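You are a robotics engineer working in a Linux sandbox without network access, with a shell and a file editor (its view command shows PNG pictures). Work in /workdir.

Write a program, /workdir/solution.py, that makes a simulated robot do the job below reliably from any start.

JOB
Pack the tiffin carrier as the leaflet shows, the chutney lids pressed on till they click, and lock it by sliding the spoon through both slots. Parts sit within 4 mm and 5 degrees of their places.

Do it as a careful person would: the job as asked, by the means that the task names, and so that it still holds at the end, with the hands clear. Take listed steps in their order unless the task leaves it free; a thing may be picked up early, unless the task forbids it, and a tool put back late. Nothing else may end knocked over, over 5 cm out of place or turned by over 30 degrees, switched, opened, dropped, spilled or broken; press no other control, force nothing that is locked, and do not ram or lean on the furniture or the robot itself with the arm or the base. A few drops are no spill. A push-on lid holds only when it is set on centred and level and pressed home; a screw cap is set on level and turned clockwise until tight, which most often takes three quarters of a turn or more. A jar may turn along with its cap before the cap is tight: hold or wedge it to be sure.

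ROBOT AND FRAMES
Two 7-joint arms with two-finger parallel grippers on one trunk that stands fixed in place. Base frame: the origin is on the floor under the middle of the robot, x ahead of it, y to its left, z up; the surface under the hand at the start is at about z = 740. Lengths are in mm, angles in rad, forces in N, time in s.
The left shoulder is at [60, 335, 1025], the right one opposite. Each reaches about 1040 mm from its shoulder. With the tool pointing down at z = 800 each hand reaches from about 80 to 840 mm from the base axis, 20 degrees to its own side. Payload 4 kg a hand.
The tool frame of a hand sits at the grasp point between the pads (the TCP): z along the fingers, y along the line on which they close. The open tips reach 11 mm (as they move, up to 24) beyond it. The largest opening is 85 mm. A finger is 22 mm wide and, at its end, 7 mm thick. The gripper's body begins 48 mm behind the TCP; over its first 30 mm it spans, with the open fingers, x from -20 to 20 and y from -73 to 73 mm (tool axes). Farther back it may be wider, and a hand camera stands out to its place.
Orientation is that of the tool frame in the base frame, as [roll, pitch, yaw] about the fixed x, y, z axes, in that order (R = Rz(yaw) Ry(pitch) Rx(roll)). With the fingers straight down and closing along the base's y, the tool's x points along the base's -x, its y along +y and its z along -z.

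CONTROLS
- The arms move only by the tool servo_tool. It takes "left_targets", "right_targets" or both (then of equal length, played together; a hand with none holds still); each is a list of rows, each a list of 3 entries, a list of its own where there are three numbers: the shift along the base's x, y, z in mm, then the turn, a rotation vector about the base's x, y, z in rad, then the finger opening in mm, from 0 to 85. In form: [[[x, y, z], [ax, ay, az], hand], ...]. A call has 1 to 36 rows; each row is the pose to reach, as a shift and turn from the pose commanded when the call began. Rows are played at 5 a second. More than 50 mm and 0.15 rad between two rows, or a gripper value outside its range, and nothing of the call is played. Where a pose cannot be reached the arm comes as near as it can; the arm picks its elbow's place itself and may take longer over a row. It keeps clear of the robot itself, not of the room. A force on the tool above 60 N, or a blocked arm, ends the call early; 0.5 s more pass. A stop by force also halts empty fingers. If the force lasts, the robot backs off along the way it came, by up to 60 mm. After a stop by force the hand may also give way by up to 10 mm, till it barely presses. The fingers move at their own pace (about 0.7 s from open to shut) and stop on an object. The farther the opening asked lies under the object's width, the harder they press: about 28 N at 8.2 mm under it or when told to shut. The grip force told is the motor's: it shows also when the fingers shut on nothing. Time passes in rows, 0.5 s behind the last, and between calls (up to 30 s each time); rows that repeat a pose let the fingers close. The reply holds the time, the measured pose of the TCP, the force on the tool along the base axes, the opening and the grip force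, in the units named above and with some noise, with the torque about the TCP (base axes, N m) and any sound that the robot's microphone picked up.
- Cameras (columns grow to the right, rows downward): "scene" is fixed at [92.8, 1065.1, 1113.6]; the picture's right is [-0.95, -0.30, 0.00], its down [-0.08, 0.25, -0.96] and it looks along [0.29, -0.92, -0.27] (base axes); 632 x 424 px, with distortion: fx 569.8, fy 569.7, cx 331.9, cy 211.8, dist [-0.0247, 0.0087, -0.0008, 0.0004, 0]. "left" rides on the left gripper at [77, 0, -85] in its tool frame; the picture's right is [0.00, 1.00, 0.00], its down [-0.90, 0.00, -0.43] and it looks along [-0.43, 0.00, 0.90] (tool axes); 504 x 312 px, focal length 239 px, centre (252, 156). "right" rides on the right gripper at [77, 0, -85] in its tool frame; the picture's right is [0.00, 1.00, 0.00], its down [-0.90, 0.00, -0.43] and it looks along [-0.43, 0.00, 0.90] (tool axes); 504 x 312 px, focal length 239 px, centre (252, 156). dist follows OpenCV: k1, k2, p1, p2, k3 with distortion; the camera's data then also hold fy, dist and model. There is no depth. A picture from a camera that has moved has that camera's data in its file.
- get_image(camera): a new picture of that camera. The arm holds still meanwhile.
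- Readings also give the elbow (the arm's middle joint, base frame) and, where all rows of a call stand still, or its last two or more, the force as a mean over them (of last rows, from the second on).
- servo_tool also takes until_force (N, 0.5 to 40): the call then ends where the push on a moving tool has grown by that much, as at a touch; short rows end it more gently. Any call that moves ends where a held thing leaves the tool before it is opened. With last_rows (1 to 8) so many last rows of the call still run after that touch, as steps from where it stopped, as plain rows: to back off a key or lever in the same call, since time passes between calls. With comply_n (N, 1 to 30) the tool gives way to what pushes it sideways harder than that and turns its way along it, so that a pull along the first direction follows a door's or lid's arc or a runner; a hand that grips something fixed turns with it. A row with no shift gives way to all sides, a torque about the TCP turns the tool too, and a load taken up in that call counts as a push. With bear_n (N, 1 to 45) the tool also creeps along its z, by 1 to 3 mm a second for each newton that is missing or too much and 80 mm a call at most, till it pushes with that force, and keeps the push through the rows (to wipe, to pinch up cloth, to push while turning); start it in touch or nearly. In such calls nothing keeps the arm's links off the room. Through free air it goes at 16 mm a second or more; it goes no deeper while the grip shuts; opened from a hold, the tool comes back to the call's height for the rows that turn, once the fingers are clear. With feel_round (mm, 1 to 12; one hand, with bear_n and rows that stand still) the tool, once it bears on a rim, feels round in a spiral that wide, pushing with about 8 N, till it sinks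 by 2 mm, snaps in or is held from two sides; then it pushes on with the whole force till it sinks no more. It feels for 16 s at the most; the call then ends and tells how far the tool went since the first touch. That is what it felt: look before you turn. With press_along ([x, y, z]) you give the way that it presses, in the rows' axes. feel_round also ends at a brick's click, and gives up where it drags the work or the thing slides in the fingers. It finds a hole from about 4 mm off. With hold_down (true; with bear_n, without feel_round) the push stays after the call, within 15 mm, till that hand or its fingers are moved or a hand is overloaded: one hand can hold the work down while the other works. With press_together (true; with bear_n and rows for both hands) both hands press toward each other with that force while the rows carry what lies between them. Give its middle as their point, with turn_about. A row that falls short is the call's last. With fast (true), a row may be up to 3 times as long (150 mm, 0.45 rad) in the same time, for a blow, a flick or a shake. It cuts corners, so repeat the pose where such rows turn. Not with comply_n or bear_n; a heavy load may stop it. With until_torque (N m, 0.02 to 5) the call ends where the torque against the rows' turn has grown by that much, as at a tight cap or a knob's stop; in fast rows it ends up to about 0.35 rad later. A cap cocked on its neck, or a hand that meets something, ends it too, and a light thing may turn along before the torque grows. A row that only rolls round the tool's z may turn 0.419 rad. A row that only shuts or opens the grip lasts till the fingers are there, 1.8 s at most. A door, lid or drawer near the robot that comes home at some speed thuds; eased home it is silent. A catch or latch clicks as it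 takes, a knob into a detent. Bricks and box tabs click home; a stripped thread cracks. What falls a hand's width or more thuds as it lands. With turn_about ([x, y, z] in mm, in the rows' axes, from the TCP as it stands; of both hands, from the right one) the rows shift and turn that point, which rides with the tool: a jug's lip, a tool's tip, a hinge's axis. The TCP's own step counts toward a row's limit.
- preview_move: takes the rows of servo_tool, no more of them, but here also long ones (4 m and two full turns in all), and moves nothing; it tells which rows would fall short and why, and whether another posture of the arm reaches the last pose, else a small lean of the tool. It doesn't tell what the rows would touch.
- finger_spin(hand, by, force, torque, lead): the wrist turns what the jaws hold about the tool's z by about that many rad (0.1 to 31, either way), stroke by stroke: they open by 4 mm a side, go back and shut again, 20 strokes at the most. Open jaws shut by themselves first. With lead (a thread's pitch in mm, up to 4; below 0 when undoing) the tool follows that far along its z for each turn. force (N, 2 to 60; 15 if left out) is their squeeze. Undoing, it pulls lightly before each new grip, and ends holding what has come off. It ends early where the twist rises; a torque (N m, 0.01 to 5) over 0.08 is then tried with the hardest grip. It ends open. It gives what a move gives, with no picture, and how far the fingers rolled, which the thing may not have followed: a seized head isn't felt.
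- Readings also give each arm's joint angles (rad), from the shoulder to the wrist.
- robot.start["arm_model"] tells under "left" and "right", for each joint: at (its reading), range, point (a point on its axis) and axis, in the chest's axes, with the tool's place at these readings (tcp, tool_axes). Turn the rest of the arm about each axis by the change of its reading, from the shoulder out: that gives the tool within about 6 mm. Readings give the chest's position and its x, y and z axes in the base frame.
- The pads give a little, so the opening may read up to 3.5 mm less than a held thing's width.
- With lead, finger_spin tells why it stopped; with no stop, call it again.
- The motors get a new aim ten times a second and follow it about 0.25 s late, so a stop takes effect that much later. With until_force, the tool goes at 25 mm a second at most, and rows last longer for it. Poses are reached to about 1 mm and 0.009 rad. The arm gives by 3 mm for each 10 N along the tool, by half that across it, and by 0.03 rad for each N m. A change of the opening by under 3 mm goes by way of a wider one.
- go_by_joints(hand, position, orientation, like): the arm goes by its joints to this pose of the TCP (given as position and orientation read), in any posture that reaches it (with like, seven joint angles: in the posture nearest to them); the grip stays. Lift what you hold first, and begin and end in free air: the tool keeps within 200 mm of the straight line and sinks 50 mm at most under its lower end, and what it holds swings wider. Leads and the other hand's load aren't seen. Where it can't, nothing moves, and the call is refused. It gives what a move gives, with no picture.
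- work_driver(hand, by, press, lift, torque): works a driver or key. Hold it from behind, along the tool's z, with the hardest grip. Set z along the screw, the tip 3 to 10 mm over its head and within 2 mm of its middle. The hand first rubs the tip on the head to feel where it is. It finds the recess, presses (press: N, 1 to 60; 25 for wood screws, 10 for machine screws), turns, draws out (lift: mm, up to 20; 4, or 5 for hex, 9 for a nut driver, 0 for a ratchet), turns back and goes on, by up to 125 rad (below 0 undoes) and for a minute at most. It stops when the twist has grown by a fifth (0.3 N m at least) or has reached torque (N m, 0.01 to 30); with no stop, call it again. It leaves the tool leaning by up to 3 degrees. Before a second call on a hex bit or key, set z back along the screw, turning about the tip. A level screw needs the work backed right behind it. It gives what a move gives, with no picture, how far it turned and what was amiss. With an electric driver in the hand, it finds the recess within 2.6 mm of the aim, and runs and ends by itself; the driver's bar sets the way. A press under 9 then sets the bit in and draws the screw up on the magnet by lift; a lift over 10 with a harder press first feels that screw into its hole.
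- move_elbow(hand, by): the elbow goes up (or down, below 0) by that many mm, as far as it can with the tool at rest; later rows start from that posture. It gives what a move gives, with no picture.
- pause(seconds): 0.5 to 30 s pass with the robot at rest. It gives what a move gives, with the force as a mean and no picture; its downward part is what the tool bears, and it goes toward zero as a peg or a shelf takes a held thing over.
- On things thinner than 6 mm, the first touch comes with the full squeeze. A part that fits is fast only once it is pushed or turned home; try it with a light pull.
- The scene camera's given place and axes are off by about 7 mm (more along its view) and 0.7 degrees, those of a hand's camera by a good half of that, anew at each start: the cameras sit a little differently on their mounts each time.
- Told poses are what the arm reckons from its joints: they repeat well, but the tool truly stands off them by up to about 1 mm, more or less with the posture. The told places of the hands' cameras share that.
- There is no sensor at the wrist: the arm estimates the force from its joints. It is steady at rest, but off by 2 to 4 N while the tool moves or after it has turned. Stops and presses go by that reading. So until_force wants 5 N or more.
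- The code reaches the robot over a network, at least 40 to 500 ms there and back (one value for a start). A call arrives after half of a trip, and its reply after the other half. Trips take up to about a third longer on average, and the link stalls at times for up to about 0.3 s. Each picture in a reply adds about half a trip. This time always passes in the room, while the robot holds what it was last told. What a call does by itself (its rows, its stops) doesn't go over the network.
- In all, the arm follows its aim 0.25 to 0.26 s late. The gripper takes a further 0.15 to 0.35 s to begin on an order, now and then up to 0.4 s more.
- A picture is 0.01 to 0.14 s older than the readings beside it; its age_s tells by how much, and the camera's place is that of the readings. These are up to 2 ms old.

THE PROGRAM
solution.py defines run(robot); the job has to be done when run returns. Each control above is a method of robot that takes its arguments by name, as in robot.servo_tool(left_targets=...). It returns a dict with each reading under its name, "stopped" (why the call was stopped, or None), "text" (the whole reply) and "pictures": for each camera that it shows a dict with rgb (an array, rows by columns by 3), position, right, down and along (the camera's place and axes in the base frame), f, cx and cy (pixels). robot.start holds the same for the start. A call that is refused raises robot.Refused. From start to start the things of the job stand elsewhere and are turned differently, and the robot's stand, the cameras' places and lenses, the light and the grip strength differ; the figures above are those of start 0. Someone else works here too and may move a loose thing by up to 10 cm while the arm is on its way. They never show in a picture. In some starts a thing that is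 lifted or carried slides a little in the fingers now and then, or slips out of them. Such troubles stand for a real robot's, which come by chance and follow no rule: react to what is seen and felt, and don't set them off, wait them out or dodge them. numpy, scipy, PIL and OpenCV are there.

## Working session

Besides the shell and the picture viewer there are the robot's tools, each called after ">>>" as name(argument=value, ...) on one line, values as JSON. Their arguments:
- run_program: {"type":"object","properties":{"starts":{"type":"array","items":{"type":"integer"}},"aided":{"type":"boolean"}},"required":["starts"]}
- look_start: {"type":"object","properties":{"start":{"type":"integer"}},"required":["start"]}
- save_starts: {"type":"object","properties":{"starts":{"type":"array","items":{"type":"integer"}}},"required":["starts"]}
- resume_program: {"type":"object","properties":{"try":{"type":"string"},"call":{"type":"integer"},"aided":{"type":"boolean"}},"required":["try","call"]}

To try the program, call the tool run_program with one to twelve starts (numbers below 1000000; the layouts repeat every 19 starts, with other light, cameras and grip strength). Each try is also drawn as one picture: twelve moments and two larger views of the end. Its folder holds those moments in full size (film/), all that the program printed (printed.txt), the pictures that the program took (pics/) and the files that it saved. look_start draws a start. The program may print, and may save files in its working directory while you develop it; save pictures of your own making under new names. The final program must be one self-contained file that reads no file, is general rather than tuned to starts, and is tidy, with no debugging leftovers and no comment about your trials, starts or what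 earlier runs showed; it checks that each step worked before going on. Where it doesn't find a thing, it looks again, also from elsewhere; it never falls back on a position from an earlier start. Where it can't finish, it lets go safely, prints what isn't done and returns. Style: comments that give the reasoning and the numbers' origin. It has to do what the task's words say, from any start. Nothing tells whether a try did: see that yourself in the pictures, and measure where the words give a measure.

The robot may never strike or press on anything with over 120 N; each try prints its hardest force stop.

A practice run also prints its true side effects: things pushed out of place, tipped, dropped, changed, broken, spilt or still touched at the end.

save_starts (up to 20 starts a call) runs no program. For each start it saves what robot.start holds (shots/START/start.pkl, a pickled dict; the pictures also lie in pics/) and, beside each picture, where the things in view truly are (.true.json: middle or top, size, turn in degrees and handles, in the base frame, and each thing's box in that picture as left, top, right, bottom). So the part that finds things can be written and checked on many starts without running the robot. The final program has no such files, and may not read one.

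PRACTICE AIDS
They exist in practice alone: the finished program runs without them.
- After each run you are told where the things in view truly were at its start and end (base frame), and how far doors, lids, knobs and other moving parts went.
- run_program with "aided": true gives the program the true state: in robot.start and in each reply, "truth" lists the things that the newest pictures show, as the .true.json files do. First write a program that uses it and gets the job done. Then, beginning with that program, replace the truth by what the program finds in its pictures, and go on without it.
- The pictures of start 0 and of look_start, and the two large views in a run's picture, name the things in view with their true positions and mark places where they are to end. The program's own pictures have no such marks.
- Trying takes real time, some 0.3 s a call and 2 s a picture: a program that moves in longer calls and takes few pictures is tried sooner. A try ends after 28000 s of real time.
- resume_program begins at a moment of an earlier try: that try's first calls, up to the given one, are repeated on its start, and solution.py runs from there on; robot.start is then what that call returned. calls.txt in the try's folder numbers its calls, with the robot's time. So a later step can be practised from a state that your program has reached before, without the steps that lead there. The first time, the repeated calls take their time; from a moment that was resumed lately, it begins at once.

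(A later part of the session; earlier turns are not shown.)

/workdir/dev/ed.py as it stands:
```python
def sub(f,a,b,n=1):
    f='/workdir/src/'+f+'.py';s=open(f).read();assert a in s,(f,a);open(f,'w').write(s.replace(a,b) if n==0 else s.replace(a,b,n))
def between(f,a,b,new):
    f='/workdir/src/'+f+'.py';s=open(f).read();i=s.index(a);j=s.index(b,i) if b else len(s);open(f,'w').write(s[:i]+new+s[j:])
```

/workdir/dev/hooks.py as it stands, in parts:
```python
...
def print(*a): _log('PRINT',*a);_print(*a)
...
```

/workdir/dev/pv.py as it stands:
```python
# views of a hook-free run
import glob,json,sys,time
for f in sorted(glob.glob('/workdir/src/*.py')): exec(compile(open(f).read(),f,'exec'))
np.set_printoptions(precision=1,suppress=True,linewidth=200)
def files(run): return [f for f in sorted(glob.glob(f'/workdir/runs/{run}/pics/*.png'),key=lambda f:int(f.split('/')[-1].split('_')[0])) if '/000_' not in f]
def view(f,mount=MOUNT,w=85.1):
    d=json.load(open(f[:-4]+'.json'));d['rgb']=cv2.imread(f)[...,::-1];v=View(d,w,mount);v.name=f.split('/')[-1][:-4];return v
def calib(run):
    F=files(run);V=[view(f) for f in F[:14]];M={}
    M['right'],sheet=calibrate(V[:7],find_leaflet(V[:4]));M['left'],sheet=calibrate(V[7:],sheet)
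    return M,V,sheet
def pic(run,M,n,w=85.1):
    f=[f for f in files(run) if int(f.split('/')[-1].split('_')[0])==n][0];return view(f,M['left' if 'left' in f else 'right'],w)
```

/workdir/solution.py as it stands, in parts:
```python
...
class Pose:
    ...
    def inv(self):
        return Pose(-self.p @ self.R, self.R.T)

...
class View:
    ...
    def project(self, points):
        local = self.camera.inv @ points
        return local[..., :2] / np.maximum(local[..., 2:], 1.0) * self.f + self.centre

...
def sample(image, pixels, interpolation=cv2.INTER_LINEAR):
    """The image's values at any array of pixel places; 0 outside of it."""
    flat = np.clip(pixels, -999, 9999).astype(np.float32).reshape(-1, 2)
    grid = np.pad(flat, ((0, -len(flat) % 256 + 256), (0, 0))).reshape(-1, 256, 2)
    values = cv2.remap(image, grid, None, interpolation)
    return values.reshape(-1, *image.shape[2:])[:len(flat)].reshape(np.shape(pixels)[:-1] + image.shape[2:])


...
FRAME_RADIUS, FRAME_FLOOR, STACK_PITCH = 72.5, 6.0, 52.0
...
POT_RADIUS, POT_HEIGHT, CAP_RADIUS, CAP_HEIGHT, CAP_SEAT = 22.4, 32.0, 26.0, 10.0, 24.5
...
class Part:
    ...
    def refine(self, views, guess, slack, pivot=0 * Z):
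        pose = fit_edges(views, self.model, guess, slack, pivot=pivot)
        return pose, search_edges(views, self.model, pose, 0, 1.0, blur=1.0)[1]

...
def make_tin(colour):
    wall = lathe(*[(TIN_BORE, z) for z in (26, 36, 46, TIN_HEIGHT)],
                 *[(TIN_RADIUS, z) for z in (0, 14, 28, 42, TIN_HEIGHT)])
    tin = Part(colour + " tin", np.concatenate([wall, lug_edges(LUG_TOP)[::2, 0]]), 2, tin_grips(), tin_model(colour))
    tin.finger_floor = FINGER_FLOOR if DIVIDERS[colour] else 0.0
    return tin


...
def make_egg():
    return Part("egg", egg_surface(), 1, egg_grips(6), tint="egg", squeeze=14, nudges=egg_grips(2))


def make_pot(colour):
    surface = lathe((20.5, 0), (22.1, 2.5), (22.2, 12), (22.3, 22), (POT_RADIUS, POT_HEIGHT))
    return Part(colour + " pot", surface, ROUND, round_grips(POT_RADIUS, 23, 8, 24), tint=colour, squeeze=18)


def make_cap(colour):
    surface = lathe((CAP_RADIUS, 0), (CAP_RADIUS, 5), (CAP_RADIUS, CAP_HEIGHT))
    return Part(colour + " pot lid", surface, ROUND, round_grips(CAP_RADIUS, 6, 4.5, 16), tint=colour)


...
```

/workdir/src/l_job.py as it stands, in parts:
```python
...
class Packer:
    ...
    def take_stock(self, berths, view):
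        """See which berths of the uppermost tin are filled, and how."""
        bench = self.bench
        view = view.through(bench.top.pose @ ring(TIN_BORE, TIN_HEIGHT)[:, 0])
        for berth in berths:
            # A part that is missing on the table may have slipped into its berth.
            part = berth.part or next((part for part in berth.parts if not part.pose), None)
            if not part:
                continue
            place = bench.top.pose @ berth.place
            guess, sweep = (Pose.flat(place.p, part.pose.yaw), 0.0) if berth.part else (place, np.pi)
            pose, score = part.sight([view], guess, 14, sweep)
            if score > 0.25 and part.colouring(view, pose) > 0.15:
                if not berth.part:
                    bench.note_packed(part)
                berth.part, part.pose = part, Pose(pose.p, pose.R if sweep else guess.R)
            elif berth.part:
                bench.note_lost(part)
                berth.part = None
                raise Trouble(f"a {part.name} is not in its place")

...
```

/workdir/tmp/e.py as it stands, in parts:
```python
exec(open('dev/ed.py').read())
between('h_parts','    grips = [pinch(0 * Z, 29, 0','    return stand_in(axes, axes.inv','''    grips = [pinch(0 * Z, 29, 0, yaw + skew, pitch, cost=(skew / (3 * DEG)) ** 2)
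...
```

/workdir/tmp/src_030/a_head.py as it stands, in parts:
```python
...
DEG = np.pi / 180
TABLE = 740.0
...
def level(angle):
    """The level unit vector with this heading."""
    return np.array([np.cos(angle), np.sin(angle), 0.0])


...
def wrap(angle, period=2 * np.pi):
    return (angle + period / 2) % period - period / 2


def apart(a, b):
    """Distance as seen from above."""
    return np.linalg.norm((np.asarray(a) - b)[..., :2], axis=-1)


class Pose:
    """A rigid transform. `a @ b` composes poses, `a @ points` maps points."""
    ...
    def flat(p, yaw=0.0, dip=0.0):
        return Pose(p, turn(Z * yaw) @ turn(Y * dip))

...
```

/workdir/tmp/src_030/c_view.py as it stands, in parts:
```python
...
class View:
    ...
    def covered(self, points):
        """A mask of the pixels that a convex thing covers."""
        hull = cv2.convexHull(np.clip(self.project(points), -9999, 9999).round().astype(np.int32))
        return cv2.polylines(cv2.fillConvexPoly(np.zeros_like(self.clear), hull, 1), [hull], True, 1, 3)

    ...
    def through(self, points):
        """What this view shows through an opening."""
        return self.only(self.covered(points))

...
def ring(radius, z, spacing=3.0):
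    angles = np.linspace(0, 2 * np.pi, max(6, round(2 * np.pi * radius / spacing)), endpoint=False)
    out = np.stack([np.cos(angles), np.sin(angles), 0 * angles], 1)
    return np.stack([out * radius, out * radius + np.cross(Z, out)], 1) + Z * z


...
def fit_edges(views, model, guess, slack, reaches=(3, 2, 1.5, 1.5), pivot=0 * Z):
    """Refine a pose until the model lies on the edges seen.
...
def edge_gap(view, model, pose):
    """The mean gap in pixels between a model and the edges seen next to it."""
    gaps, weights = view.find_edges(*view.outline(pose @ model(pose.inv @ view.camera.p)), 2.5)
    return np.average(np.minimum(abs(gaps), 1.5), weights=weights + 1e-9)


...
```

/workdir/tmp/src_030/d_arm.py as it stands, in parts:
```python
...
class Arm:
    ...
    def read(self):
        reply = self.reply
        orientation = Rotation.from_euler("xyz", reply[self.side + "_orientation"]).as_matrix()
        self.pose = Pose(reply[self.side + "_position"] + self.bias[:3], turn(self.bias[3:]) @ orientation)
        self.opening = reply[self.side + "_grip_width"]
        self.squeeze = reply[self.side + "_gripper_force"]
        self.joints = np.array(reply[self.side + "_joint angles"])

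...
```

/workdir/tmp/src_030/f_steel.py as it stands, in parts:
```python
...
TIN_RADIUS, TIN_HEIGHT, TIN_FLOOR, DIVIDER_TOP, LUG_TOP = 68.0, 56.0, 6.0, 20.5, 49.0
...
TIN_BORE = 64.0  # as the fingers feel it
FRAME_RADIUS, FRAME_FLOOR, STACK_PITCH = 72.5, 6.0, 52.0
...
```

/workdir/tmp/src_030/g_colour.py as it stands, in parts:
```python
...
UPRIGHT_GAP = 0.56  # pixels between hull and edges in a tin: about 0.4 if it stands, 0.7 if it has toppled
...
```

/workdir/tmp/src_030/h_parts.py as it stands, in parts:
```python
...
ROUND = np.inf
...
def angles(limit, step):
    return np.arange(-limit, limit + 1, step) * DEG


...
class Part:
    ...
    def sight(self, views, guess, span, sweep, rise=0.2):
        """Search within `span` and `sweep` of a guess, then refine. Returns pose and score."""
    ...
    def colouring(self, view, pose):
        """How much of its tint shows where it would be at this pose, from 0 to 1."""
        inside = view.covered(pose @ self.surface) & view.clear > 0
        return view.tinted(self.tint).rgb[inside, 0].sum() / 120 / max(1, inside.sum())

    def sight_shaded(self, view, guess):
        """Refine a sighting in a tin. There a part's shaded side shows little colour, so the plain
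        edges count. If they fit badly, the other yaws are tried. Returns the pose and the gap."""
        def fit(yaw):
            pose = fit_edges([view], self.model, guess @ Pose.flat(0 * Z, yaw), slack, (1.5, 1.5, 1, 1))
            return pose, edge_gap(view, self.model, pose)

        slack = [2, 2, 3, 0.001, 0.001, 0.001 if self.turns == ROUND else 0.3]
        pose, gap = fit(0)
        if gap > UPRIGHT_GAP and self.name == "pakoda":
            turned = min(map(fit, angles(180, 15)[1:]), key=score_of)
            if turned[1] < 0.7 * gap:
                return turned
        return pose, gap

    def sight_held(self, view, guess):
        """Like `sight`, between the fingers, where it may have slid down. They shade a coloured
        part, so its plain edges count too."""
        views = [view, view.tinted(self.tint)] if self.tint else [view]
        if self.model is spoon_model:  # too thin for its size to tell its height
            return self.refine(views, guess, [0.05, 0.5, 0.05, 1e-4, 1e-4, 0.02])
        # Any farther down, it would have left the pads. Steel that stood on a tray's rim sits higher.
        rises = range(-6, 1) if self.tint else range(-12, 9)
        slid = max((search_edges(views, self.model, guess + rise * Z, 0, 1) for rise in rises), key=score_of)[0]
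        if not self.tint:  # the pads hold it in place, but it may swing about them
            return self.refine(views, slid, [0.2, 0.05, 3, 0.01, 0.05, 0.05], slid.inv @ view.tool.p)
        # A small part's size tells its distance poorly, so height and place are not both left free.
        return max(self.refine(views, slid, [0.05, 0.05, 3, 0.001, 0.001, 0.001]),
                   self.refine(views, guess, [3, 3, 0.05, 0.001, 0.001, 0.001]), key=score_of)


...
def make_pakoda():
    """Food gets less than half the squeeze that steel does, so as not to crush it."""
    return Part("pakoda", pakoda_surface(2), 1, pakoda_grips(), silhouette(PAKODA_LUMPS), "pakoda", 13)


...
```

View /workdir/tmp/a.png

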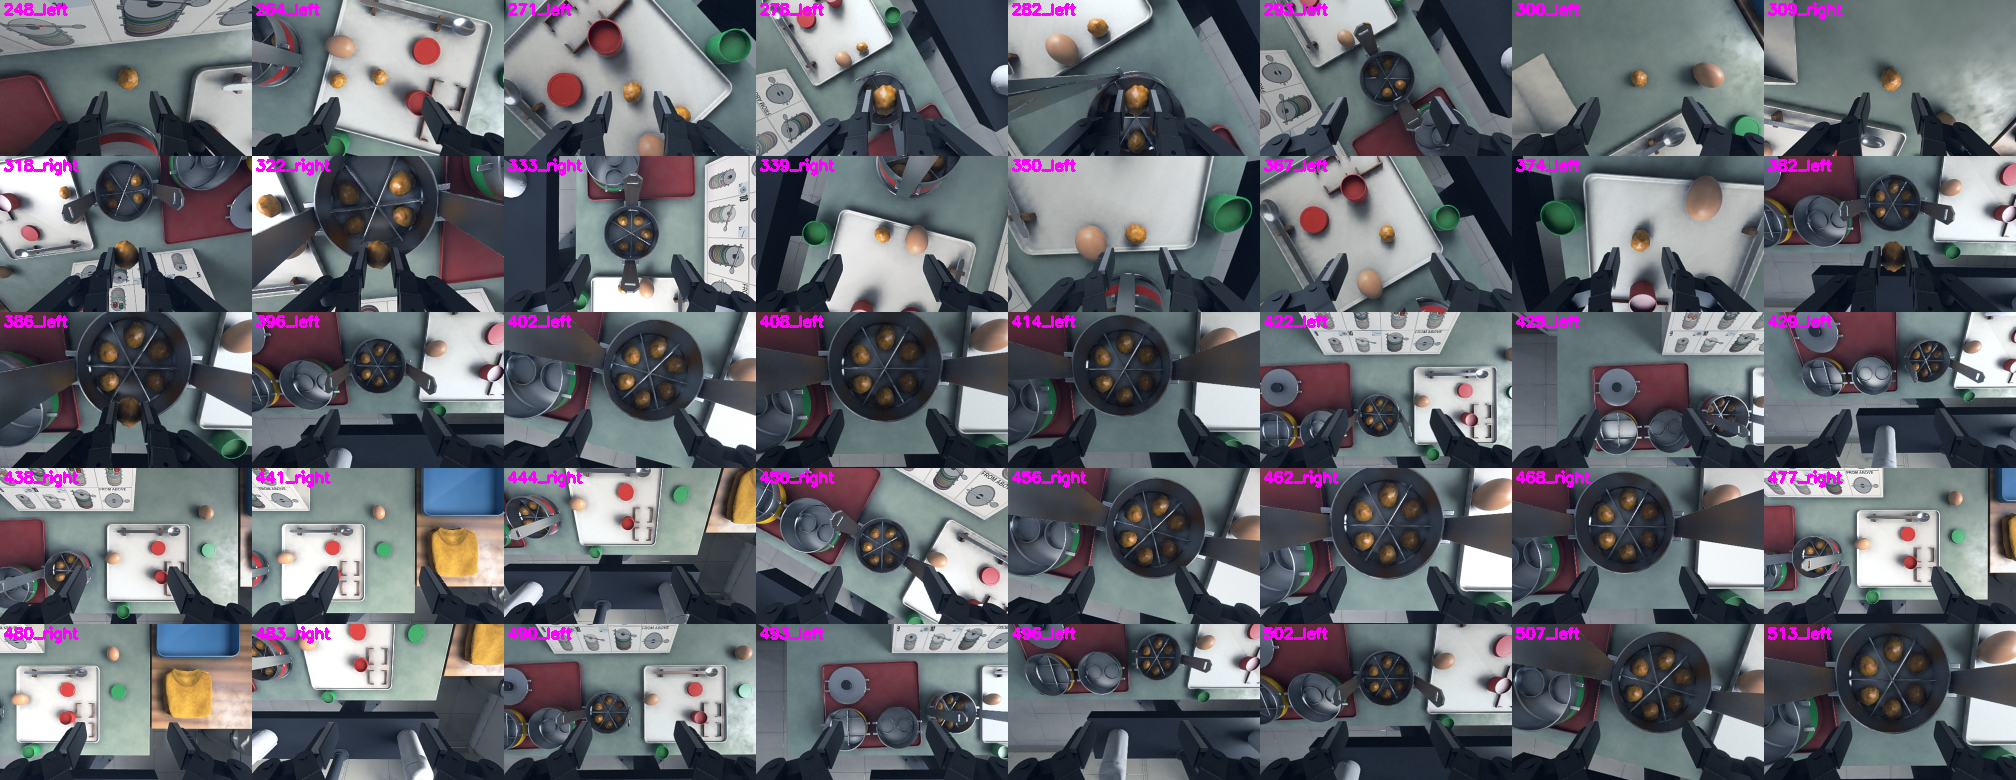

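```bash
cd /workdir && grep -n -A16 "def tinted" src/c_view.py; cat > dev/t90.py <<'E'
exec(open('/workdir/dev/pv.py').read())
run='030_start2008';M,V,sheet=calib(run)
P=[(391,145,-121),(368,182,177),(434,219,64),(391,218,114),(438,143,-47),(456,181,-4)]
pk=make_pakoda();tin=Pose.flat((413,181,TABLE+FRAME_FLOOR),-91*DEG)
for n in (293,333,386,396,402,408,414,456,462,468):
    v=pic(run,M,n).through(tin@ring(TIN_BORE,TIN_HEIGHT)[:,0]);o=[]
    for x,y,a in P:
        pose,s=pk.sight([v],Pose.flat((x,y,tin.p[2]+TIN_FLOOR),a*DEG),14,0.)
        p2,g=pk.sight_shaded(v,pose)
        o.append(f"{s:.2f}/{pk.colouring(v,pose):.2f}/{apart(p2.p,(x,y,0)):.0f}/{wrap(p2.yaw-a*DEG)/DEG:.0f}/{g:.2f}")
    print(n,*o)
E
timeout 100 python dev/t90.py
```

```text
69:    def tinted(self, tint):
70-        """This view with, as its first channel, how much of a tint each pixel has (0 to 120)."""
71-        if tint not in self.tints:
72-            share = self.chroma @ [1, 1j] / complex(*tint)
73-            amount = np.clip(share.real, 0, 1) * np.clip((38 - abs(np.angle(share, deg=True))) / 12, 0, 1)
74-            amount *= self.rgb.max(2) > 30
75-            near = cv2.blur(cv2.dilate(amount, np.ones((7, 7))), (3, 3))
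76-            twin = self.tints[tint] = copy.copy(self)
77-            twin.rgb = np.dstack([120 * amount, 0.25 * self.rgb * near[..., None]]).astype(np.float32)
78-            twin.edge_maps = {}
79-        return self.tints[tint]
80-
81-    def edge_map(self, blur):
82-        """Edge direction as (cos, sin) of its doubled angle, so that dark-to-light and
83-        light-to-dark count alike: polished steel shows either. Strong edges saturate."""
84-        if blur not in self.edge_maps:
85-            smooth = cv2.GaussianBlur(self.rgb, (0, 0), 0.7)
293 0.40/0.29/1/1/0.56 0.07/0.04/18/-0/0.67 0.61/0.49/0/3/0.41 0.67/0.54/0/2/0.43 0.36/0.29/2/-3/0.68 0.07/0.03/16/2/0.99
333 0.48/0.33/0/1/0.38 0.07/0.05/18/4/0.75 0.58/0.48/0/1/0.40 0.67/0.55/1/1/0.45 0.44/0.32/2/3/0.63 0.65/0.49/1/-2/0.40
386 0.26/0.32/1/-174/0.58 0.35/0.58/19/-2/0.68 0.50/0.58/1/-0/0.41 0.53/0.58/1/1/0.49 0.26/0.31/3/3/0.55 0.54/0.54/2/2/0.28
396 0.35/0.25/1/15/0.59 0.53/0.37/1/4/0.42 0.52/0.43/1/1/0.28 0.61/0.48/1/2/0.42 0.36/0.27/3/-1/0.47 0.56/0.42/1/1/0.25
402 0.25/0.31/3/5/0.80 0.41/0.44/1/1/0.39 0.50/0.54/1/-0/0.40 0.57/0.58/1/-1/0.28 0.37/0.40/2/-5/0.54 0.56/0.53/2/1/0.30
408 0.23/0.31/2/3/0.62 0.38/0.45/2/-3/0.48 0.48/0.57/1/2/0.52 0.53/0.59/1/2/0.35 0.31/0.37/3/2/0.42 0.57/0.54/2/-0/0.33
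414 0.23/0.26/1/-119/0.57 0.38/0.41/1/1/0.41 0.50/0.55/1/-3/0.50 0.56/0.56/1/1/0.37 0.31/0.33/3/0/0.49 0.54/0.51/1/-1/0.33
456 0.26/0.32/5/44/0.56 0.47/0.49/1/0/0.36 0.50/0.57/1/-1/0.44 0.57/0.61/1/0/0.33 0.34/0.38/1/3/0.38 0.60/0.55/1/-0/0.27
462 0.27/0.33/1/-0/0.78 0.44/0.50/1/3/0.44 0.52/0.60/1/-1/0.41 0.56/0.61/1/1/0.38 0.31/0.37/1/6/0.45 0.60/0.58/1/0/0.28
468 0.25/0.26/1/2/0.46 0.44/0.46/1/1/0.37 0.54/0.58/1/-2/0.48 0.59/0.60/1/2/0.52 0.28/0.32/1/2/0.39 0.58/0.53/1/-1/0.37
```

```bash
cd /workdir && sed -n '/def through/,/return twin/p;/^def edge_offsets/,/^def search_edges/p' src/c_view.py | head -70; grep -n "^def \|chroma" src/c_view.py; sed -n '/^def fit_edges/,$p' src/c_view.py | head -50; cat > dev/t91.py <<'E'
exec(open('/workdir/dev/pv.py').read())
run='030_start2008';M,V,sheet=calib(run)
P=[(391,145,-121),(438,143,-47),(368,182,177),(456,181,-4)]
pk=make_pakoda();tin=Pose.flat((413,181,TABLE+FRAME_FLOOR),-91*DEG)
for gain in (1,2,3):
  print(gain)
  for n in (402,408,414,456,462,468,507,513):
    v=pic(run,M,n).through(tin@ring(TIN_BORE,TIN_HEIGHT)[:,0]);o=[];rgb=v.rgb;v.rgb=rgb*gain;v.edge_maps={};v.tints={}
    for x,y,a in P:
        pose,s=pk.sight([v],Pose.flat((x,y,tin.p[2]+TIN_FLOOR),a*DEG),14,0.)
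        p2,g=pk.sight_shaded(v,pose);br=rgb.max(2)[v.covered(pose@pk.surface)>0].mean()
        o.append(f"| {br:.0f} {s:.2f}/{pk.colouring(v,pose):.2f}/{apart(p2.p,(x,y,0)):.0f}/{wrap(p2.yaw-a*DEG)/DEG:4.0f}/{g:.2f}")
    print(n,*o)
E
timeout 100 python dev/t91.py
```

```text
    def through(self, points):
        """What this view shows through an opening."""
        return self.only(self.covered(points))

    def project(self, points):
        local = self.camera.inv @ points
        return local[..., :2] / np.maximum(local[..., 2:], 1.0) * self.f + self.centre

    def rays(self, pixels):
        slopes = (np.asarray(pixels, float) - self.centre) / self.f
        return np.concatenate([slopes, np.ones_like(slopes[..., :1])], -1) @ self.camera.R.T

    def on_plane(self, pixels, point, normal=Z):
        rays = self.rays(pixels)
        return self.camera.p + rays * ((point - self.camera.p) @ normal / (rays @ normal))[..., None]

    def sees(self, points):
        return sample(self.clear, self.project(points), cv2.INTER_NEAREST) > 0

    def chroma(self):
        """Log ratios red/green and green/blue, less those of the greyish background."""
        ratios = -np.diff(np.log(cv2.GaussianBlur(self.rgb, (0, 0), 0.6) + 8), axis=2)
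        cast = np.median(ratios[(abs(ratios).max(2) < 0.25) & (self.clear > 0)], axis=0)
        return ratios - np.clip(cast, -0.08, 0.08)

    def tinted(self, tint):
        """This view with, as its first channel, how much of a tint each pixel has (0 to 120)."""
        if tint not in self.tints:
            share = self.chroma @ [1, 1j] / complex(*tint)
            amount = np.clip(share.real, 0, 1) * np.clip((38 - abs(np.angle(share, deg=True))) / 12, 0, 1)
            amount *= self.rgb.max(2) > 30
            near = cv2.blur(cv2.dilate(amount, np.ones((7, 7))), (3, 3))
            twin = self.tints[tint] = copy.copy(self)
            twin.rgb = np.dstack([120 * amount, 0.25 * self.rgb * near[..., None]]).astype(np.float32)
            twin.edge_maps = {}
        return self.tints[tint]

    def edge_map(self, blur):
        """Edge direction as (cos, sin) of its doubled angle, so that dark-to-light and
        light-to-dark count alike: polished steel shows either. Strong edges saturate."""
        if blur not in self.edge_maps:
            smooth = cv2.GaussianBlur(self.rgb, (0, 0), 0.7)
            gx, gy = (cv2.Sobel(smooth, -1, *order, scale=1 / 8) for order in ((1, 0), (0, 1)))
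            power = (gx * gx + gy * gy).mean(2) + 5.0 ** 2
            field = np.dstack([(gx * gx - gy * gy).mean(2), (2 * gx * gy).mean(2)]) / power[..., None]
            self.edge_maps[blur] = cv2.GaussianBlur(field * self.clear[..., None], (0, 0), blur)
        return self.edge_maps[blur]

    def outline(self, edges):
        """Pixels of an edge model's points, and the normals to the edges there."""
        ends = self.project(edges)
        along = unit(ends[..., 1, :] - ends[..., 0, :])
        return ends[..., 0, :], along[..., ::-1] * [-1, 1]

    def find_edges(self, pixels, normals, reach):
        """How far along each normal the clearest edge within reach lies, and its weight."""
        steps = np.arange(-reach - 1, reach + 1.01, 0.25)
        line = pixels[:, None] + normals[:, None] * steps[:, None]
        side = normals[:, None, ::-1] * [-1, 1]
        profile = sum(sample(self.rgb, line + side * k, cv2.INTER_CUBIC) for k in (-1, 0, 1)) / 3
        contrast = np.linalg.norm(profile[:, 4:] - profile[:, :-4], axis=2)
        steps = steps[2:-2]
        before, here, after = contrast[:, :-2], contrast[:, 1:-1], contrast[:, 2:]
        peaks = here * (here >= before) * (here > after)
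        best = (np.sqrt(peaks) * np.exp(-0.5 * (steps[1:-1] / reach) ** 2)).argmax(1)
        before, here, after, peak = (a[np.arange(len(best)), best] for a in (before, here, after, peaks))
        gap = steps[1:-1][best] + 0.125 * np.clip((after - before) / (2 * here - before - after + 1e-6), -1, 1)
        visible = sample(self.clear, line[:, [0, -1]], cv2.INTER_NEAREST).all(1)
        return gap, visible * peak ** 2 / (peak ** 2 + 12.0 ** 2)
63:    def chroma(self):
72:            share = self.chroma @ [1, 1j] / complex(*tint)
115:def sample(image, pixels, interpolation=cv2.INTER_LINEAR):
126:def line(a, b, spacing=2.0):
133:def ring(radius, z, spacing=3.0):
139:def silhouette(points):
153:def mirrored(edges, *axes):
160:def search_edges(views, model, guess, span, step, yaws=(0.0,), blur=1.5):
178:def fit_edges(views, model, guess, slack, reaches=(3, 2, 1.5, 1.5), pivot=0 * Z):
206:def edge_gap(view, model, pose):
212:def score_of(sighting):
def fit_edges(views, model, guess, slack, reaches=(3, 2, 1.5, 1.5), pivot=0 * Z):
    """Refine a pose until the model lies on the edges seen.

    `model(eye)` gives the edges that show from a camera place in the thing's own axes.
    `slack` tells how far the guess may be off along and about those axes.
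    """
    def pose_for(state):
        return guess.nudged(state * slack, pivot)

    state = np.zeros(6)
    for reach in reaches:
        pose = pose_for(state)
        found = []
        for view in views:
            edges = model(pose.inv @ view.camera.p)
            pixels, normals = view.outline(pose @ edges)
            moved = [view.project(pose_for(state + 0.01 * e) @ edges[:, 0]) for e in np.eye(6)]
            slopes = ((np.array(moved) - pixels) * normals).sum(2).T / 0.01
            found.append((slopes, *view.find_edges(pixels, normals, reach)))
        slopes, gaps, weights = (np.concatenate(column) for column in zip(*found))
        change = np.zeros(6)
        for scale in np.geomspace(reach, reach / 3, 5):  # Cauchy weights drop stray edges
            trust = weights / (1 + ((gaps - slopes @ change) / scale) ** 2)
            change = np.linalg.solve((slopes.T * trust) @ slopes + np.eye(6), (slopes.T * trust) @ gaps - state)
        state += change
    return pose_for(state)


def edge_gap(view, model, pose):
    """The mean gap in pixels between a model and the edges seen next to it."""
    gaps, weights = view.find_edges(*view.outline(pose @ model(pose.inv @ view.camera.p)), 2.5)
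    return np.average(np.minimum(abs(gaps), 1.5), weights=weights + 1e-9)


def score_of(sighting):
    return sighting[1]


1
402 | 54 0.25/0.31/3/   5/0.80 | 59 0.37/0.40/2/  -5/0.54 | 67 0.41/0.44/1/   1/0.39 | 85 0.56/0.53/2/   1/0.30
408 | 40 0.23/0.31/2/   3/0.62 | 44 0.31/0.37/3/   2/0.42 | 53 0.38/0.45/2/  -3/0.48 | 68 0.57/0.54/2/  -0/0.33
414 | 39 0.23/0.26/1/-119/0.57 | 43 0.31/0.33/3/   0/0.49 | 51 0.38/0.41/1/   1/0.41 | 65 0.54/0.51/1/  -1/0.33
456 | 49 0.26/0.32/5/  44/0.56 | 51 0.34/0.38/1/   3/0.38 | 68 0.47/0.49/1/   0/0.36 | 83 0.60/0.55/1/  -0/0.27
462 | 54 0.27/0.33/1/  -0/0.78 | 58 0.31/0.37/1/   6/0.45 | 75 0.44/0.50/1/   3/0.44 | 94 0.60/0.58/1/   0/0.28
468 | 45 0.25/0.26/1/   2/0.46 | 47 0.28/0.32/1/   2/0.39 | 64 0.44/0.46/1/   1/0.37 | 78 0.58/0.53/1/  -1/0.37
507 | 45 0.23/0.32/3/  11/0.68 | 49 0.35/0.40/3/  -2/0.63 | 56 0.38/0.44/1/  -0/0.42 | 71 0.55/0.52/2/   1/0.35
513 | 47 0.21/0.30/7/  48/0.65 | 49 0.29/0.36/3/   4/0.43 | 58 0.37/0.46/2/   2/0.46 | 75 0.56/0.54/1/  -0/0.29
2
402 | 54 0.28/0.33/3/   7/0.91 | 60 0.39/0.41/3/  10/0.73 | 67 0.45/0.46/1/   1/0.41 | 85 0.60/0.54/2/   1/0.31
408 | 40 0.27/0.34/1/   3/0.59 | 44 0.34/0.40/3/   1/0.46 | 53 0.43/0.48/2/  -3/0.50 | 68 0.59/0.56/2/  -0/0.32
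414 | 39 0.25/0.28/1/-118/0.58 | 43 0.33/0.36/3/  -0/0.47 | 51 0.41/0.44/2/   2/0.40 | 65 0.57/0.53/1/  -1/0.34
456 | 49 0.30/0.33/4/  44/0.63 | 51 0.37/0.40/1/   3/0.36 | 68 0.51/0.51/1/   1/0.38 | 83 0.63/0.57/1/  -0/0.29
462 | 56 0.30/0.35/3/   0/0.76 | 58 0.34/0.38/1/   6/0.46 | 75 0.49/0.52/1/   3/0.43 | 94 0.63/0.60/1/   0/0.30
468 | 45 0.26/0.28/1/  -6/0.55 | 47 0.30/0.34/1/   2/0.38 | 64 0.47/0.48/1/   1/0.35 | 79 0.61/0.56/1/  -1/0.38
507 | 45 0.28/0.34/1/  -6/0.44 | 49 0.38/0.42/3/  -5/0.57 | 56 0.44/0.47/1/  -0/0.44 | 71 0.58/0.54/2/   1/0.35
513 | 47 0.24/0.32/7/  18/0.71 | 49 0.31/0.38/3/   6/0.46 | 59 0.41/0.48/2/   1/0.45 | 75 0.59/0.55/1/  -0/0.30
3
402 | 54 0.32/0.33/3/   8/0.94 | 60 0.46/0.42/4/  13/0.66 | 67 0.50/0.47/1/   1/0.41 | 85 0.63/0.55/2/   0/0.31
408 | 40 0.29/0.34/1/   3/0.59 | 44 0.36/0.41/3/   1/0.45 | 53 0.46/0.49/2/  -3/0.47 | 68 0.61/0.57/2/  -0/0.32
414 | 42 0.26/0.29/7/  13/0.84 | 43 0.35/0.37/3/   1/0.47 | 51 0.44/0.45/2/   1/0.37 | 65 0.59/0.53/1/  -1/0.34
456 | 49 0.34/0.34/4/  13/0.93 | 53 0.39/0.41/3/  81/0.61 | 68 0.55/0.52/1/   1/0.36 | 82 0.65/0.57/1/  -0/0.29
462 | 56 0.35/0.35/3/  -0/0.71 | 57 0.37/0.39/1/   6/0.46 | 74 0.54/0.52/1/   3/0.45 | 94 0.66/0.60/1/   0/0.28
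468 | 45 0.28/0.28/1/-166/0.60 | 47 0.32/0.34/1/   2/0.40 | 66 0.52/0.48/1/   4/0.66 | 79 0.63/0.56/1/  -1/0.38
507 | 45 0.31/0.34/1/  -5/0.44 | 50 0.42/0.43/4/  10/0.77 | 56 0.48/0.48/1/  -0/0.44 | 71 0.60/0.55/2/   1/0.36
513 | 46 0.28/0.32/6/  14/0.76 | 49 0.34/0.39/3/   7/0.47 | 59 0.46/0.49/2/   3/0.45 | 75 0.61/0.56/1/  -0/0.30
```

```bash
cd /workdir && grep -n -A4 "def shifts_round" src/*.py; python - <<'E'
exec(open('dev/ed.py').read())
between('h_parts','    def sight_shaded(','    def sight_held(','''    def sight_shaded(self, view, guess):
        """Refine a sighting in a tin. There a part's shaded side shows little colour, so the plain
        edges count. If they fit badly, the colour may have drawn the guess toward the lit side:
        places round it are tried, and then the other yaws. Returns the pose and the gap."""
        def fit(start):
            pose = fit_edges([view], self.model, start, slack, (1.5, 1.5, 1, 1))
            return pose, edge_gap(view, self.model, pose)

        slack = [2, 2, 3, 0.001, 0.001, 0.001 if self.turns == ROUND else 0.3]
        pose, gap = fit(guess)
        if gap > UPRIGHT_GAP and self.name == "pakoda":
            shifted = [fit(guess + far * level(angle)) for far in (2, 4) for angle in angles(180, 45)[1:]]
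            pose, gap = min((pose, gap), *shifted, key=score_of)
            turned = min((fit(guess @ Pose.flat(0 * Z, yaw)) for yaw in angles(180, 15)[1:]), key=score_of)
            if turned[1] < 0.7 * gap:
                return turned
        return pose, gap

''')
sub('l_job','''            if score > 0.25 and part.colouring(view, pose) > 0.15:
''','''            # An empty berth scores about 0.07, a part in deep shade 0.2, a well lit one 0.6.
            if score > (0.14 if berth.part else 0.25) and part.colouring(view, pose) > 0.15:
''')
E
grep -c "def sight_held" src/h_parts.py; sed -i 's/for gain in (1,2,3)/for gain in (1,)/;s/507,513)/507,513,519)/' dev/t91.py; ls runs/030_start2008/pics/*.png | tail -30 | xargs -n1 basename | tr '\n' ' '; timeout 100 python dev/t91.py
```

```text
src/a_head.py:53:def shifts_round(way):
src/a_head.py-54-    return [way * X, -way * X, way * Y, -way * Y]
src/a_head.py-55-
src/a_head.py-56-
src/a_head.py-57-def wrap(angle, period=2 * np.pi):
1
513_left.png 521_left.png 524_left.png 527_left.png 536_right.png 539_right.png 542_right.png 547_right.png 554_right.png 560_right.png 566_right.png 574_right.png 577_right.png 580_right.png 590_left.png 593_left.png 596_left.png 601_left.png 606_left.png 613_left.png 621_left.png 624_left.png 627_left.png 635_right.png 638_right.png 641_right.png 647_right.png 653_right.png 659_right.png 665_right.png 1
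402 | 54 0.25/0.31/2/   0/0.46 | 59 0.37/0.40/2/  -5/0.54 | 67 0.41/0.44/1/   1/0.39 | 85 0.56/0.53/2/   1/0.30
408 | 40 0.23/0.31/2/   4/0.50 | 44 0.31/0.37/3/   2/0.42 | 53 0.38/0.45/2/  -3/0.48 | 68 0.57/0.54/2/  -0/0.33
414 | 39 0.23/0.26/1/   4/0.49 | 43 0.31/0.33/3/   0/0.49 | 51 0.38/0.41/1/   1/0.41 | 65 0.54/0.51/1/  -1/0.33
456 | 49 0.26/0.32/1/  -1/0.42 | 51 0.34/0.38/1/   3/0.38 | 68 0.47/0.49/1/   0/0.36 | 83 0.60/0.55/1/  -0/0.27
462 | 54 0.27/0.33/2/  10/0.55 | 58 0.31/0.37/1/   6/0.45 | 75 0.44/0.50/1/   3/0.44 | 94 0.60/0.58/1/   0/0.28
468 | 45 0.25/0.26/1/   2/0.46 | 47 0.28/0.32/1/   2/0.39 | 64 0.44/0.46/1/   1/0.37 | 78 0.58/0.53/1/  -1/0.37
507 | 45 0.23/0.32/3/  -2/0.41 | 49 0.35/0.40/3/  -4/0.44 | 56 0.38/0.44/1/  -0/0.42 | 71 0.55/0.52/2/   1/0.35
513 | 47 0.21/0.30/2/   1/0.61 | 49 0.29/0.36/3/   4/0.43 | 58 0.37/0.46/2/   2/0.46 | 75 0.56/0.54/1/  -0/0.29
Traceback (most recent call last):
  File "/workdir/dev/t91.py", line 8, in <module>
    v=pic(run,M,n).through(tin@ring(TIN_BORE,TIN_HEIGHT)[:,0]);o=[];rgb=v.rgb;v.rgb=rgb*gain;v.edge_maps={};v.tints={}
      ~~~^^^^^^^^^
  File "<string>", line 13, in pic
IndexError: list index out of range
```

```bash
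cd /workdir && cat src/*.py > solution.py; python -c "import solution"; awk 'length>120' solution.py; diff -r src tmp/src_030
```

```text
diff -r src/h_parts.py tmp/src_030/h_parts.py
146,149c146,148
<         edges count. If they fit badly, the colour may have drawn the guess toward the lit side:
<         places round it are tried, and then the other yaws. Returns the pose and the gap."""
<         def fit(start):
<             pose = fit_edges([view], self.model, start, slack, (1.5, 1.5, 1, 1))
---
>         edges count. If they fit badly, the other yaws are tried. Returns the pose and the gap."""
>         def fit(yaw):
>             pose = fit_edges([view], self.model, guess @ Pose.flat(0 * Z, yaw), slack, (1.5, 1.5, 1, 1))
153c152
<         pose, gap = fit(guess)
---
>         pose, gap = fit(0)
155,157c154
<             shifted = [fit(guess + far * level(angle)) for far in (2, 4) for angle in angles(180, 45)[1:]]
<             pose, gap = min((pose, gap), *shifted, key=score_of)
<             turned = min((fit(guess @ Pose.flat(0 * Z, yaw)) for yaw in angles(180, 15)[1:]), key=score_of)
---
>             turned = min(map(fit, angles(180, 15)[1:]), key=score_of)
diff -r src/l_job.py tmp/src_030/l_job.py
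130,131c130
<             # An empty berth scores about 0.07, a part in deep shade 0.2, a well lit one 0.6.
<             if score > (0.14 if berth.part else 0.25) and part.colouring(view, pose) > 0.15:
---
>             if score > 0.25 and part.colouring(view, pose) > 0.15:
```

>>> run_program(starts=[2008,3000,3001,3004])

```text
start 2008: the program ran to its end; ended at 2298 s after 1129 calls; force stops 0; side effects: none; picture: runs/031_start2008/film.png
truly, at the start (base frame, mm): tiffin frame middle [412.0, 180.0, 845.0], turned -91.0 degrees; red-banded tin middle [514.0, 372.0, 772.0], turned -88.0 degrees; yellow-banded tin middle [358.0, 536.0, 772.0], turned -88.0 degrees; green-banded tin middle [365.0, 367.0, 772.0], turned -88.0 degrees; fried pakoda middle [575.0, 154.0, 752.0], turned 171.0 degrees; fried pakoda middle [392.0, 24.0, 756.0], turned -19.0 degrees; fried pakoda middle [465.0, -198.0, 756.0], turned 46.0 degrees; fried pakoda middle [384.0, -356.0, 752.0], turned -35.0 degrees; fried pakoda middle [294.0, 103.0, 752.0], turned -136.0 degrees; fried pakoda middle [679.0, -182.0, 752.0], turned -161.0 degrees; hard-boiled egg middle [456.0, 31.0, 764.0], turned 99.0 degrees; hard-boiled egg middle [620.0, -296.0, 760.0], turned 17.0 degrees; mint chutney pot middle [273.0, -5.0, 756.0], turned 28.0 degrees; tomato chutney pot middle [392.0, -136.0, 760.0], turned 70.0 degrees; tiffin lid middle [508.0, 542.0, 755.0], turned -88.0 degrees; locking spoon middle [551.0, -94.0, 757.0], turned -90.0 degrees
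truly, at the end (base frame, mm): tiffin frame middle [412.0, 180.0, 845.0], turned -91.0 degrees; red-banded tin middle [413.0, 179.0, 774.0], turned -92.0 degrees; yellow-banded tin middle [412.0, 179.0, 826.0], turned -91.0 degrees; green-banded tin middle [413.0, 181.0, 878.0], turned -91.0 degrees; tiffin lid middle [412.0, 179.0, 913.0], turned -91.0 degrees; locking spoon middle [411.0, 160.0, 925.0], turned -92.0 degrees; folded yellow t-shirt middle [483.0, -559.0, 770.0], turned -89.0 degrees; folded yellow t-shirt middle [487.0, -555.0, 750.0], turned -91.0 degrees; red tray middle [436.0, 454.0, 746.0], turned -88.0 degrees
the pakoda slipped out of the fingers
the pakoda slipped out of the fingers
the left arm has wound itself up

start 3000: the program ran to its end; ended at 2476 s after 1211 calls; force stops 0; side effects: none; picture: runs/031_start3000/film.png
truly, at the start (base frame, mm): tiffin frame middle [480.0, 153.0, 845.0], turned -85.0 degrees; red-banded tin middle [524.0, 374.0, 772.0], turned -89.0 degrees; yellow-banded tin middle [373.0, 543.0, 772.0], turned -89.0 degrees; green-banded tin middle [374.0, 373.0, 772.0], turned -89.0 degrees; fried pakoda middle [347.0, 157.0, 752.0], turned -153.0 degrees; fried pakoda middle [460.0, 27.0, 756.0], turned -132.0 degrees; fried pakoda middle [261.0, 73.0, 752.0], turned -49.0 degrees; fried pakoda middle [392.0, -131.0, 756.0], turned 142.0 degrees; fried pakoda middle [403.0, -43.0, 756.0], turned 178.0 degrees; fried pakoda middle [608.0, -64.0, 752.0], turned 96.0 degrees; hard-boiled egg middle [314.0, -310.0, 760.0], turned 134.0 degrees; hard-boiled egg middle [488.0, -295.0, 760.0], turned 40.0 degrees; mint chutney pot middle [403.0, -292.0, 756.0], turned -139.0 degrees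; tomato chutney pot middle [331.0, 233.0, 756.0], turned 143.0 degrees; tiffin lid middle [523.0, 544.0, 755.0], turned -89.0 degrees; locking spoon middle [551.0, -94.0, 757.0], turned -90.0 degrees
truly, at the end (base frame, mm): tiffin frame middle [480.0, 153.0, 845.0], turned -85.0 degrees; red-banded tin middle [480.0, 153.0, 774.0], turned -86.0 degrees; yellow-banded tin middle [479.0, 153.0, 826.0], turned -85.0 degrees; green-banded tin middle [480.0, 152.0, 878.0], turned -86.0 degrees; tiffin lid middle [481.0, 153.0, 913.0], turned -85.0 degrees; locking spoon middle [481.0, 135.0, 925.0], turned -86.0 degrees; folded yellow t-shirt middle [483.0, -559.0, 770.0], turned -89.0 degrees; folded yellow t-shirt middle [487.0, -555.0, 750.0], turned -91.0 degrees; red tray middle [448.0, 459.0, 746.0], turned -89.0 degrees
the red tin slipped out of the fingers
the pakoda slipped out of the fingers
the left arm has wound itself up

start 3001: the program ran to its end; ended at 2182 s after 1034 calls; force stops 0; side effects: none; picture: runs/031_start3001/film.png
truly, at the start (base frame, mm): tiffin frame middle [490.0, 54.0, 845.0], turned -93.0 degrees; red-banded tin middle [568.0, 270.0, 772.0], turned -89.0 degrees; yellow-banded tin middle [416.0, 438.0, 772.0], turned -89.0 degrees; green-banded tin middle [418.0, 268.0, 772.0], turned -89.0 degrees; fried pakoda middle [378.0, 99.0, 752.0], turned -177.0 degrees; fried pakoda middle [314.0, -268.0, 752.0], turned 87.0 degrees; fried pakoda middle [631.0, -442.0, 752.0], turned -139.0 degrees; fried pakoda middle [370.0, 13.0, 752.0], turned 19.0 degrees; fried pakoda middle [453.0, -143.0, 756.0], turned 178.0 degrees; fried pakoda middle [633.0, 2.0, 752.0], turned 39.0 degrees; hard-boiled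 egg middle [473.0, -301.0, 764.0], turned 101.0 degrees; hard-boiled egg middle [464.0, -465.0, 760.0], turned 150.0 degrees; mint chutney pot middle [471.0, -209.0, 760.0], turned 158.0 degrees; tomato chutney pot middle [670.0, -190.0, 756.0], turned 89.0 degrees; tiffin lid middle [566.0, 440.0, 755.0], turned -89.0 degrees; locking spoon middle [601.0, -193.0, 757.0], turned -90.0 degrees
truly, at the end (base frame, mm): tiffin frame middle [490.0, 54.0, 845.0], turned -93.0 degrees; red-banded tin middle [491.0, 54.0, 774.0], turned -93.0 degrees; yellow-banded tin middle [490.0, 54.0, 826.0], turned -93.0 degrees; green-banded tin middle [490.0, 54.0, 878.0], turned -94.0 degrees; tiffin lid middle [490.0, 53.0, 913.0], turned -93.0 degrees; locking spoon middle [489.0, 33.0, 925.0], turned -94.0 degrees; folded yellow t-shirt middle [534.0, -659.0, 770.0], turned -89.0 degrees; folded yellow t-shirt middle [537.0, -655.0, 750.0], turned -91.0 degrees; red tray middle [492.0, 354.0, 746.0], turned -89.0 degrees

start 3004: the program ran to its end; ended at 1795 s after 1025 calls; force stops 0; side effects: none; picture: runs/031_start3004/film.png
truly, at the start (base frame, mm): tiffin frame middle [459.0, 270.0, 845.0], turned -90.0 degrees; red-banded tin middle [504.0, 463.0, 772.0], turned -89.0 degrees; yellow-banded tin middle [352.0, 631.0, 772.0], turned -89.0 degrees; green-banded tin middle [354.0, 461.0, 772.0], turned -89.0 degrees; fried pakoda middle [251.0, 144.0, 752.0], turned -54.0 degrees; fried pakoda middle [306.0, -199.0, 752.0], turned 94.0 degrees; fried pakoda middle [572.0, 282.0, 752.0], turned 157.0 degrees; fried pakoda middle [321.0, 324.0, 752.0], turned 113.0 degrees; fried pakoda middle [403.0, 57.0, 756.0], turned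 178.0 degrees; fried pakoda middle [349.0, 7.0, 756.0], turned 155.0 degrees; hard-boiled egg middle [574.0, -172.0, 760.0], turned -166.0 degrees; hard-boiled egg middle [480.0, 44.0, 764.0], turned -137.0 degrees; mint chutney pot middle [273.0, 31.0, 756.0], turned -116.0 degrees; tomato chutney pot middle [308.0, 243.0, 756.0], turned 20.0 degrees; tiffin lid middle [502.0, 633.0, 755.0], turned -89.0 degrees; locking spoon middle [551.0, 7.0, 757.0], turned -90.0 degrees
truly, at the end (base frame, mm): tiffin frame middle [459.0, 270.0, 845.0], turned -90.0 degrees; red-banded tin middle [458.0, 271.0, 774.0], turned -90.0 degrees; yellow-banded tin middle [459.0, 270.0, 826.0], turned -90.0 degrees; green-banded tin middle [459.0, 272.0, 878.0], turned -91.0 degrees; tiffin lid middle [458.0, 270.0, 913.0], turned -90.0 degrees; locking spoon middle [458.0, 250.0, 925.0], turned -91.0 degrees; folded yellow t-shirt middle [483.0, -459.0, 770.0], turned -89.0 degrees; red tray middle [428.0, 547.0, 746.0], turned -89.0 degrees; folded yellow t-shirt middle [487.0, -455.0, 750.0], turned -91.0 degrees
```

```bash
cd /workdir && nproc; cat > dev/t92.py <<'E'
exec(open('/workdir/dev/pv.py').read())
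from multiprocessing import Pool
cv2.setNumThreads(1)
R={'030_start2000':(573,219,-94),'030_start2001':(558,175,-92),'030_start2002':(464,228,-90),'030_start2003':(505,52,-90),'030_start2004':(406,210,-96),'030_start2005':(491,220,-69),'030_start2006':(411,108,-80),'030_start2007':(401,154,180),'030_start2009':(455,216,-87),'030_start2010':(527,162,-86),'030_start2011':(357,70,-102),'031_start2008':(412,180,-91),'031_start3000':(480,153,-85),'031_start3001':(490,54,-93),'031_start3004':(459,270,-90)}
pk,eg=make_pakoda(),make_egg()
S=[[(pk,Pose.flat(43*level(a)+TIN_FLOOR*Z,a)) for a in np.arange(30,360,60)*DEG],[(eg,Pose.flat((x,0,TIN_FLOOR-eg.bottom),np.pi/2)) for x in(-25,25)],[(make_pot('green'),Pose((-32,0,TIN_FLOOR))),(make_pot('red'),Pose((32,0,TIN_FLOOR)))]]
TINS=[make_tin(c) for c in('red','yellow','green')];CAPS=[make_cap('green'),make_cap('red')]
def crop(v,t,z):
    g=np.dstack(np.meshgrid(np.linspace(-72,72,150),np.linspace(72,-72,150),z)).astype(float);return (255*(sample(v.rgb,v.project(t@g)).clip(0,255)/255)**.7).astype(np.uint8)[...,::-1]
def one(run):
    M,_,_=calib(run);x,y,a=R[run];V=[view(f,M['left' if 'left' in f.split('/')[-1] else 'right']) for f in files(run)[14:]]
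    T=[Pose.flat((x,y,TABLE+FRAME_FLOOR+k*STACK_PITCH),a*DEG) for k in range(3)];last={};o=run;C=[]
    for i in range(len(V)-3):
        G=V[i:i+4]
        if np.ptp([v.tool.p[2] for v in G])<3 and all(apart(v.camera.p,T[0].p)<70 for v in G):
            sc=[np.mean([p.sight([G[1]],T[k]@pl,6,0.)[1] for p,pl in S[k]]) for k in range(3)];last[int(np.argmax(sc))]=i
    for k in range(3):
        if k not in last: o+=' | none';C.append(np.zeros((150,150,3),np.uint8));continue
        G=V[last[k]:last[k]+4];m=[]
        for v in G:
            t=TINS[k].refine([v],T[k],[2,2,2,.001,.001,.03])[0];w=v.through(t@ring(TIN_BORE,TIN_HEIGHT)[:,0])
            m.append([[*(q:=(t@pl).inv@p.sight_shaded(w,p.sight([w],t@pl,8,0.)[0])[0]).p[:2],q.yaw/DEG] for p,pl in S[k]])
        m=np.median(m,0);o+=f" | {np.hypot(m[:,0],m[:,1]).max():.1f}mm {abs(m[:,2]).max():.1f}deg";C.append(crop(G[1],T[k],(14,24,32)[k]))
    A=[v for v in V[last.get(2,0)+4:] if apart(v.camera.p,T[0].p)<70 and min(c.colouring(v,T[2]@pl+CAP_SEAT*Z) for c,(_,pl) in zip(CAPS,S[2]))>.3]
    B=[v for v in V[last.get(2,0)+4:] if min(c.colouring(v,T[2]@pl+CAP_SEAT*Z) for c,(_,pl) in zip(CAPS,S[2]))>.3]
    C.append(crop(B[-1],T[2],36) if B else C[0]*0);im=np.vstack(C).copy();cv2.putText(im,run[-4:],(2,12),0,.45,(255,0,255),1)
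    print(o,flush=True);cv2.imwrite(f'/workdir/tmp/chk_{run}.png',im)
with Pool() as P: P.map(one,list(R)[::-1],1)
E
OMP_NUM_THREADS=1 timeout 150 python dev/t92.py | sort; python -c "
import cv2,glob,numpy as np
cv2.imwrite('tmp/a.png',np.hstack([cv2.imread(f) for f in sorted(glob.glob('tmp/chk_03*.png'))]))"; cat src/*.py | cmp - solution.py
```

```text
2
030_start2000 | none | none | none
030_start2001 | none | none | none
030_start2002 | none | none | none
030_start2003 | none | none | none
030_start2004 | none | none | none
030_start2005 | none | none | none
030_start2006 | none | none | none
030_start2007 | none | none | none
030_start2009 | none | none | none
030_start2010 | none | none | none
030_start2011 | none | none | none
031_start2008 | none | none | none
031_start3000 | none | none | none
031_start3001 | none | none | none
031_start3004 | none | none | none
```

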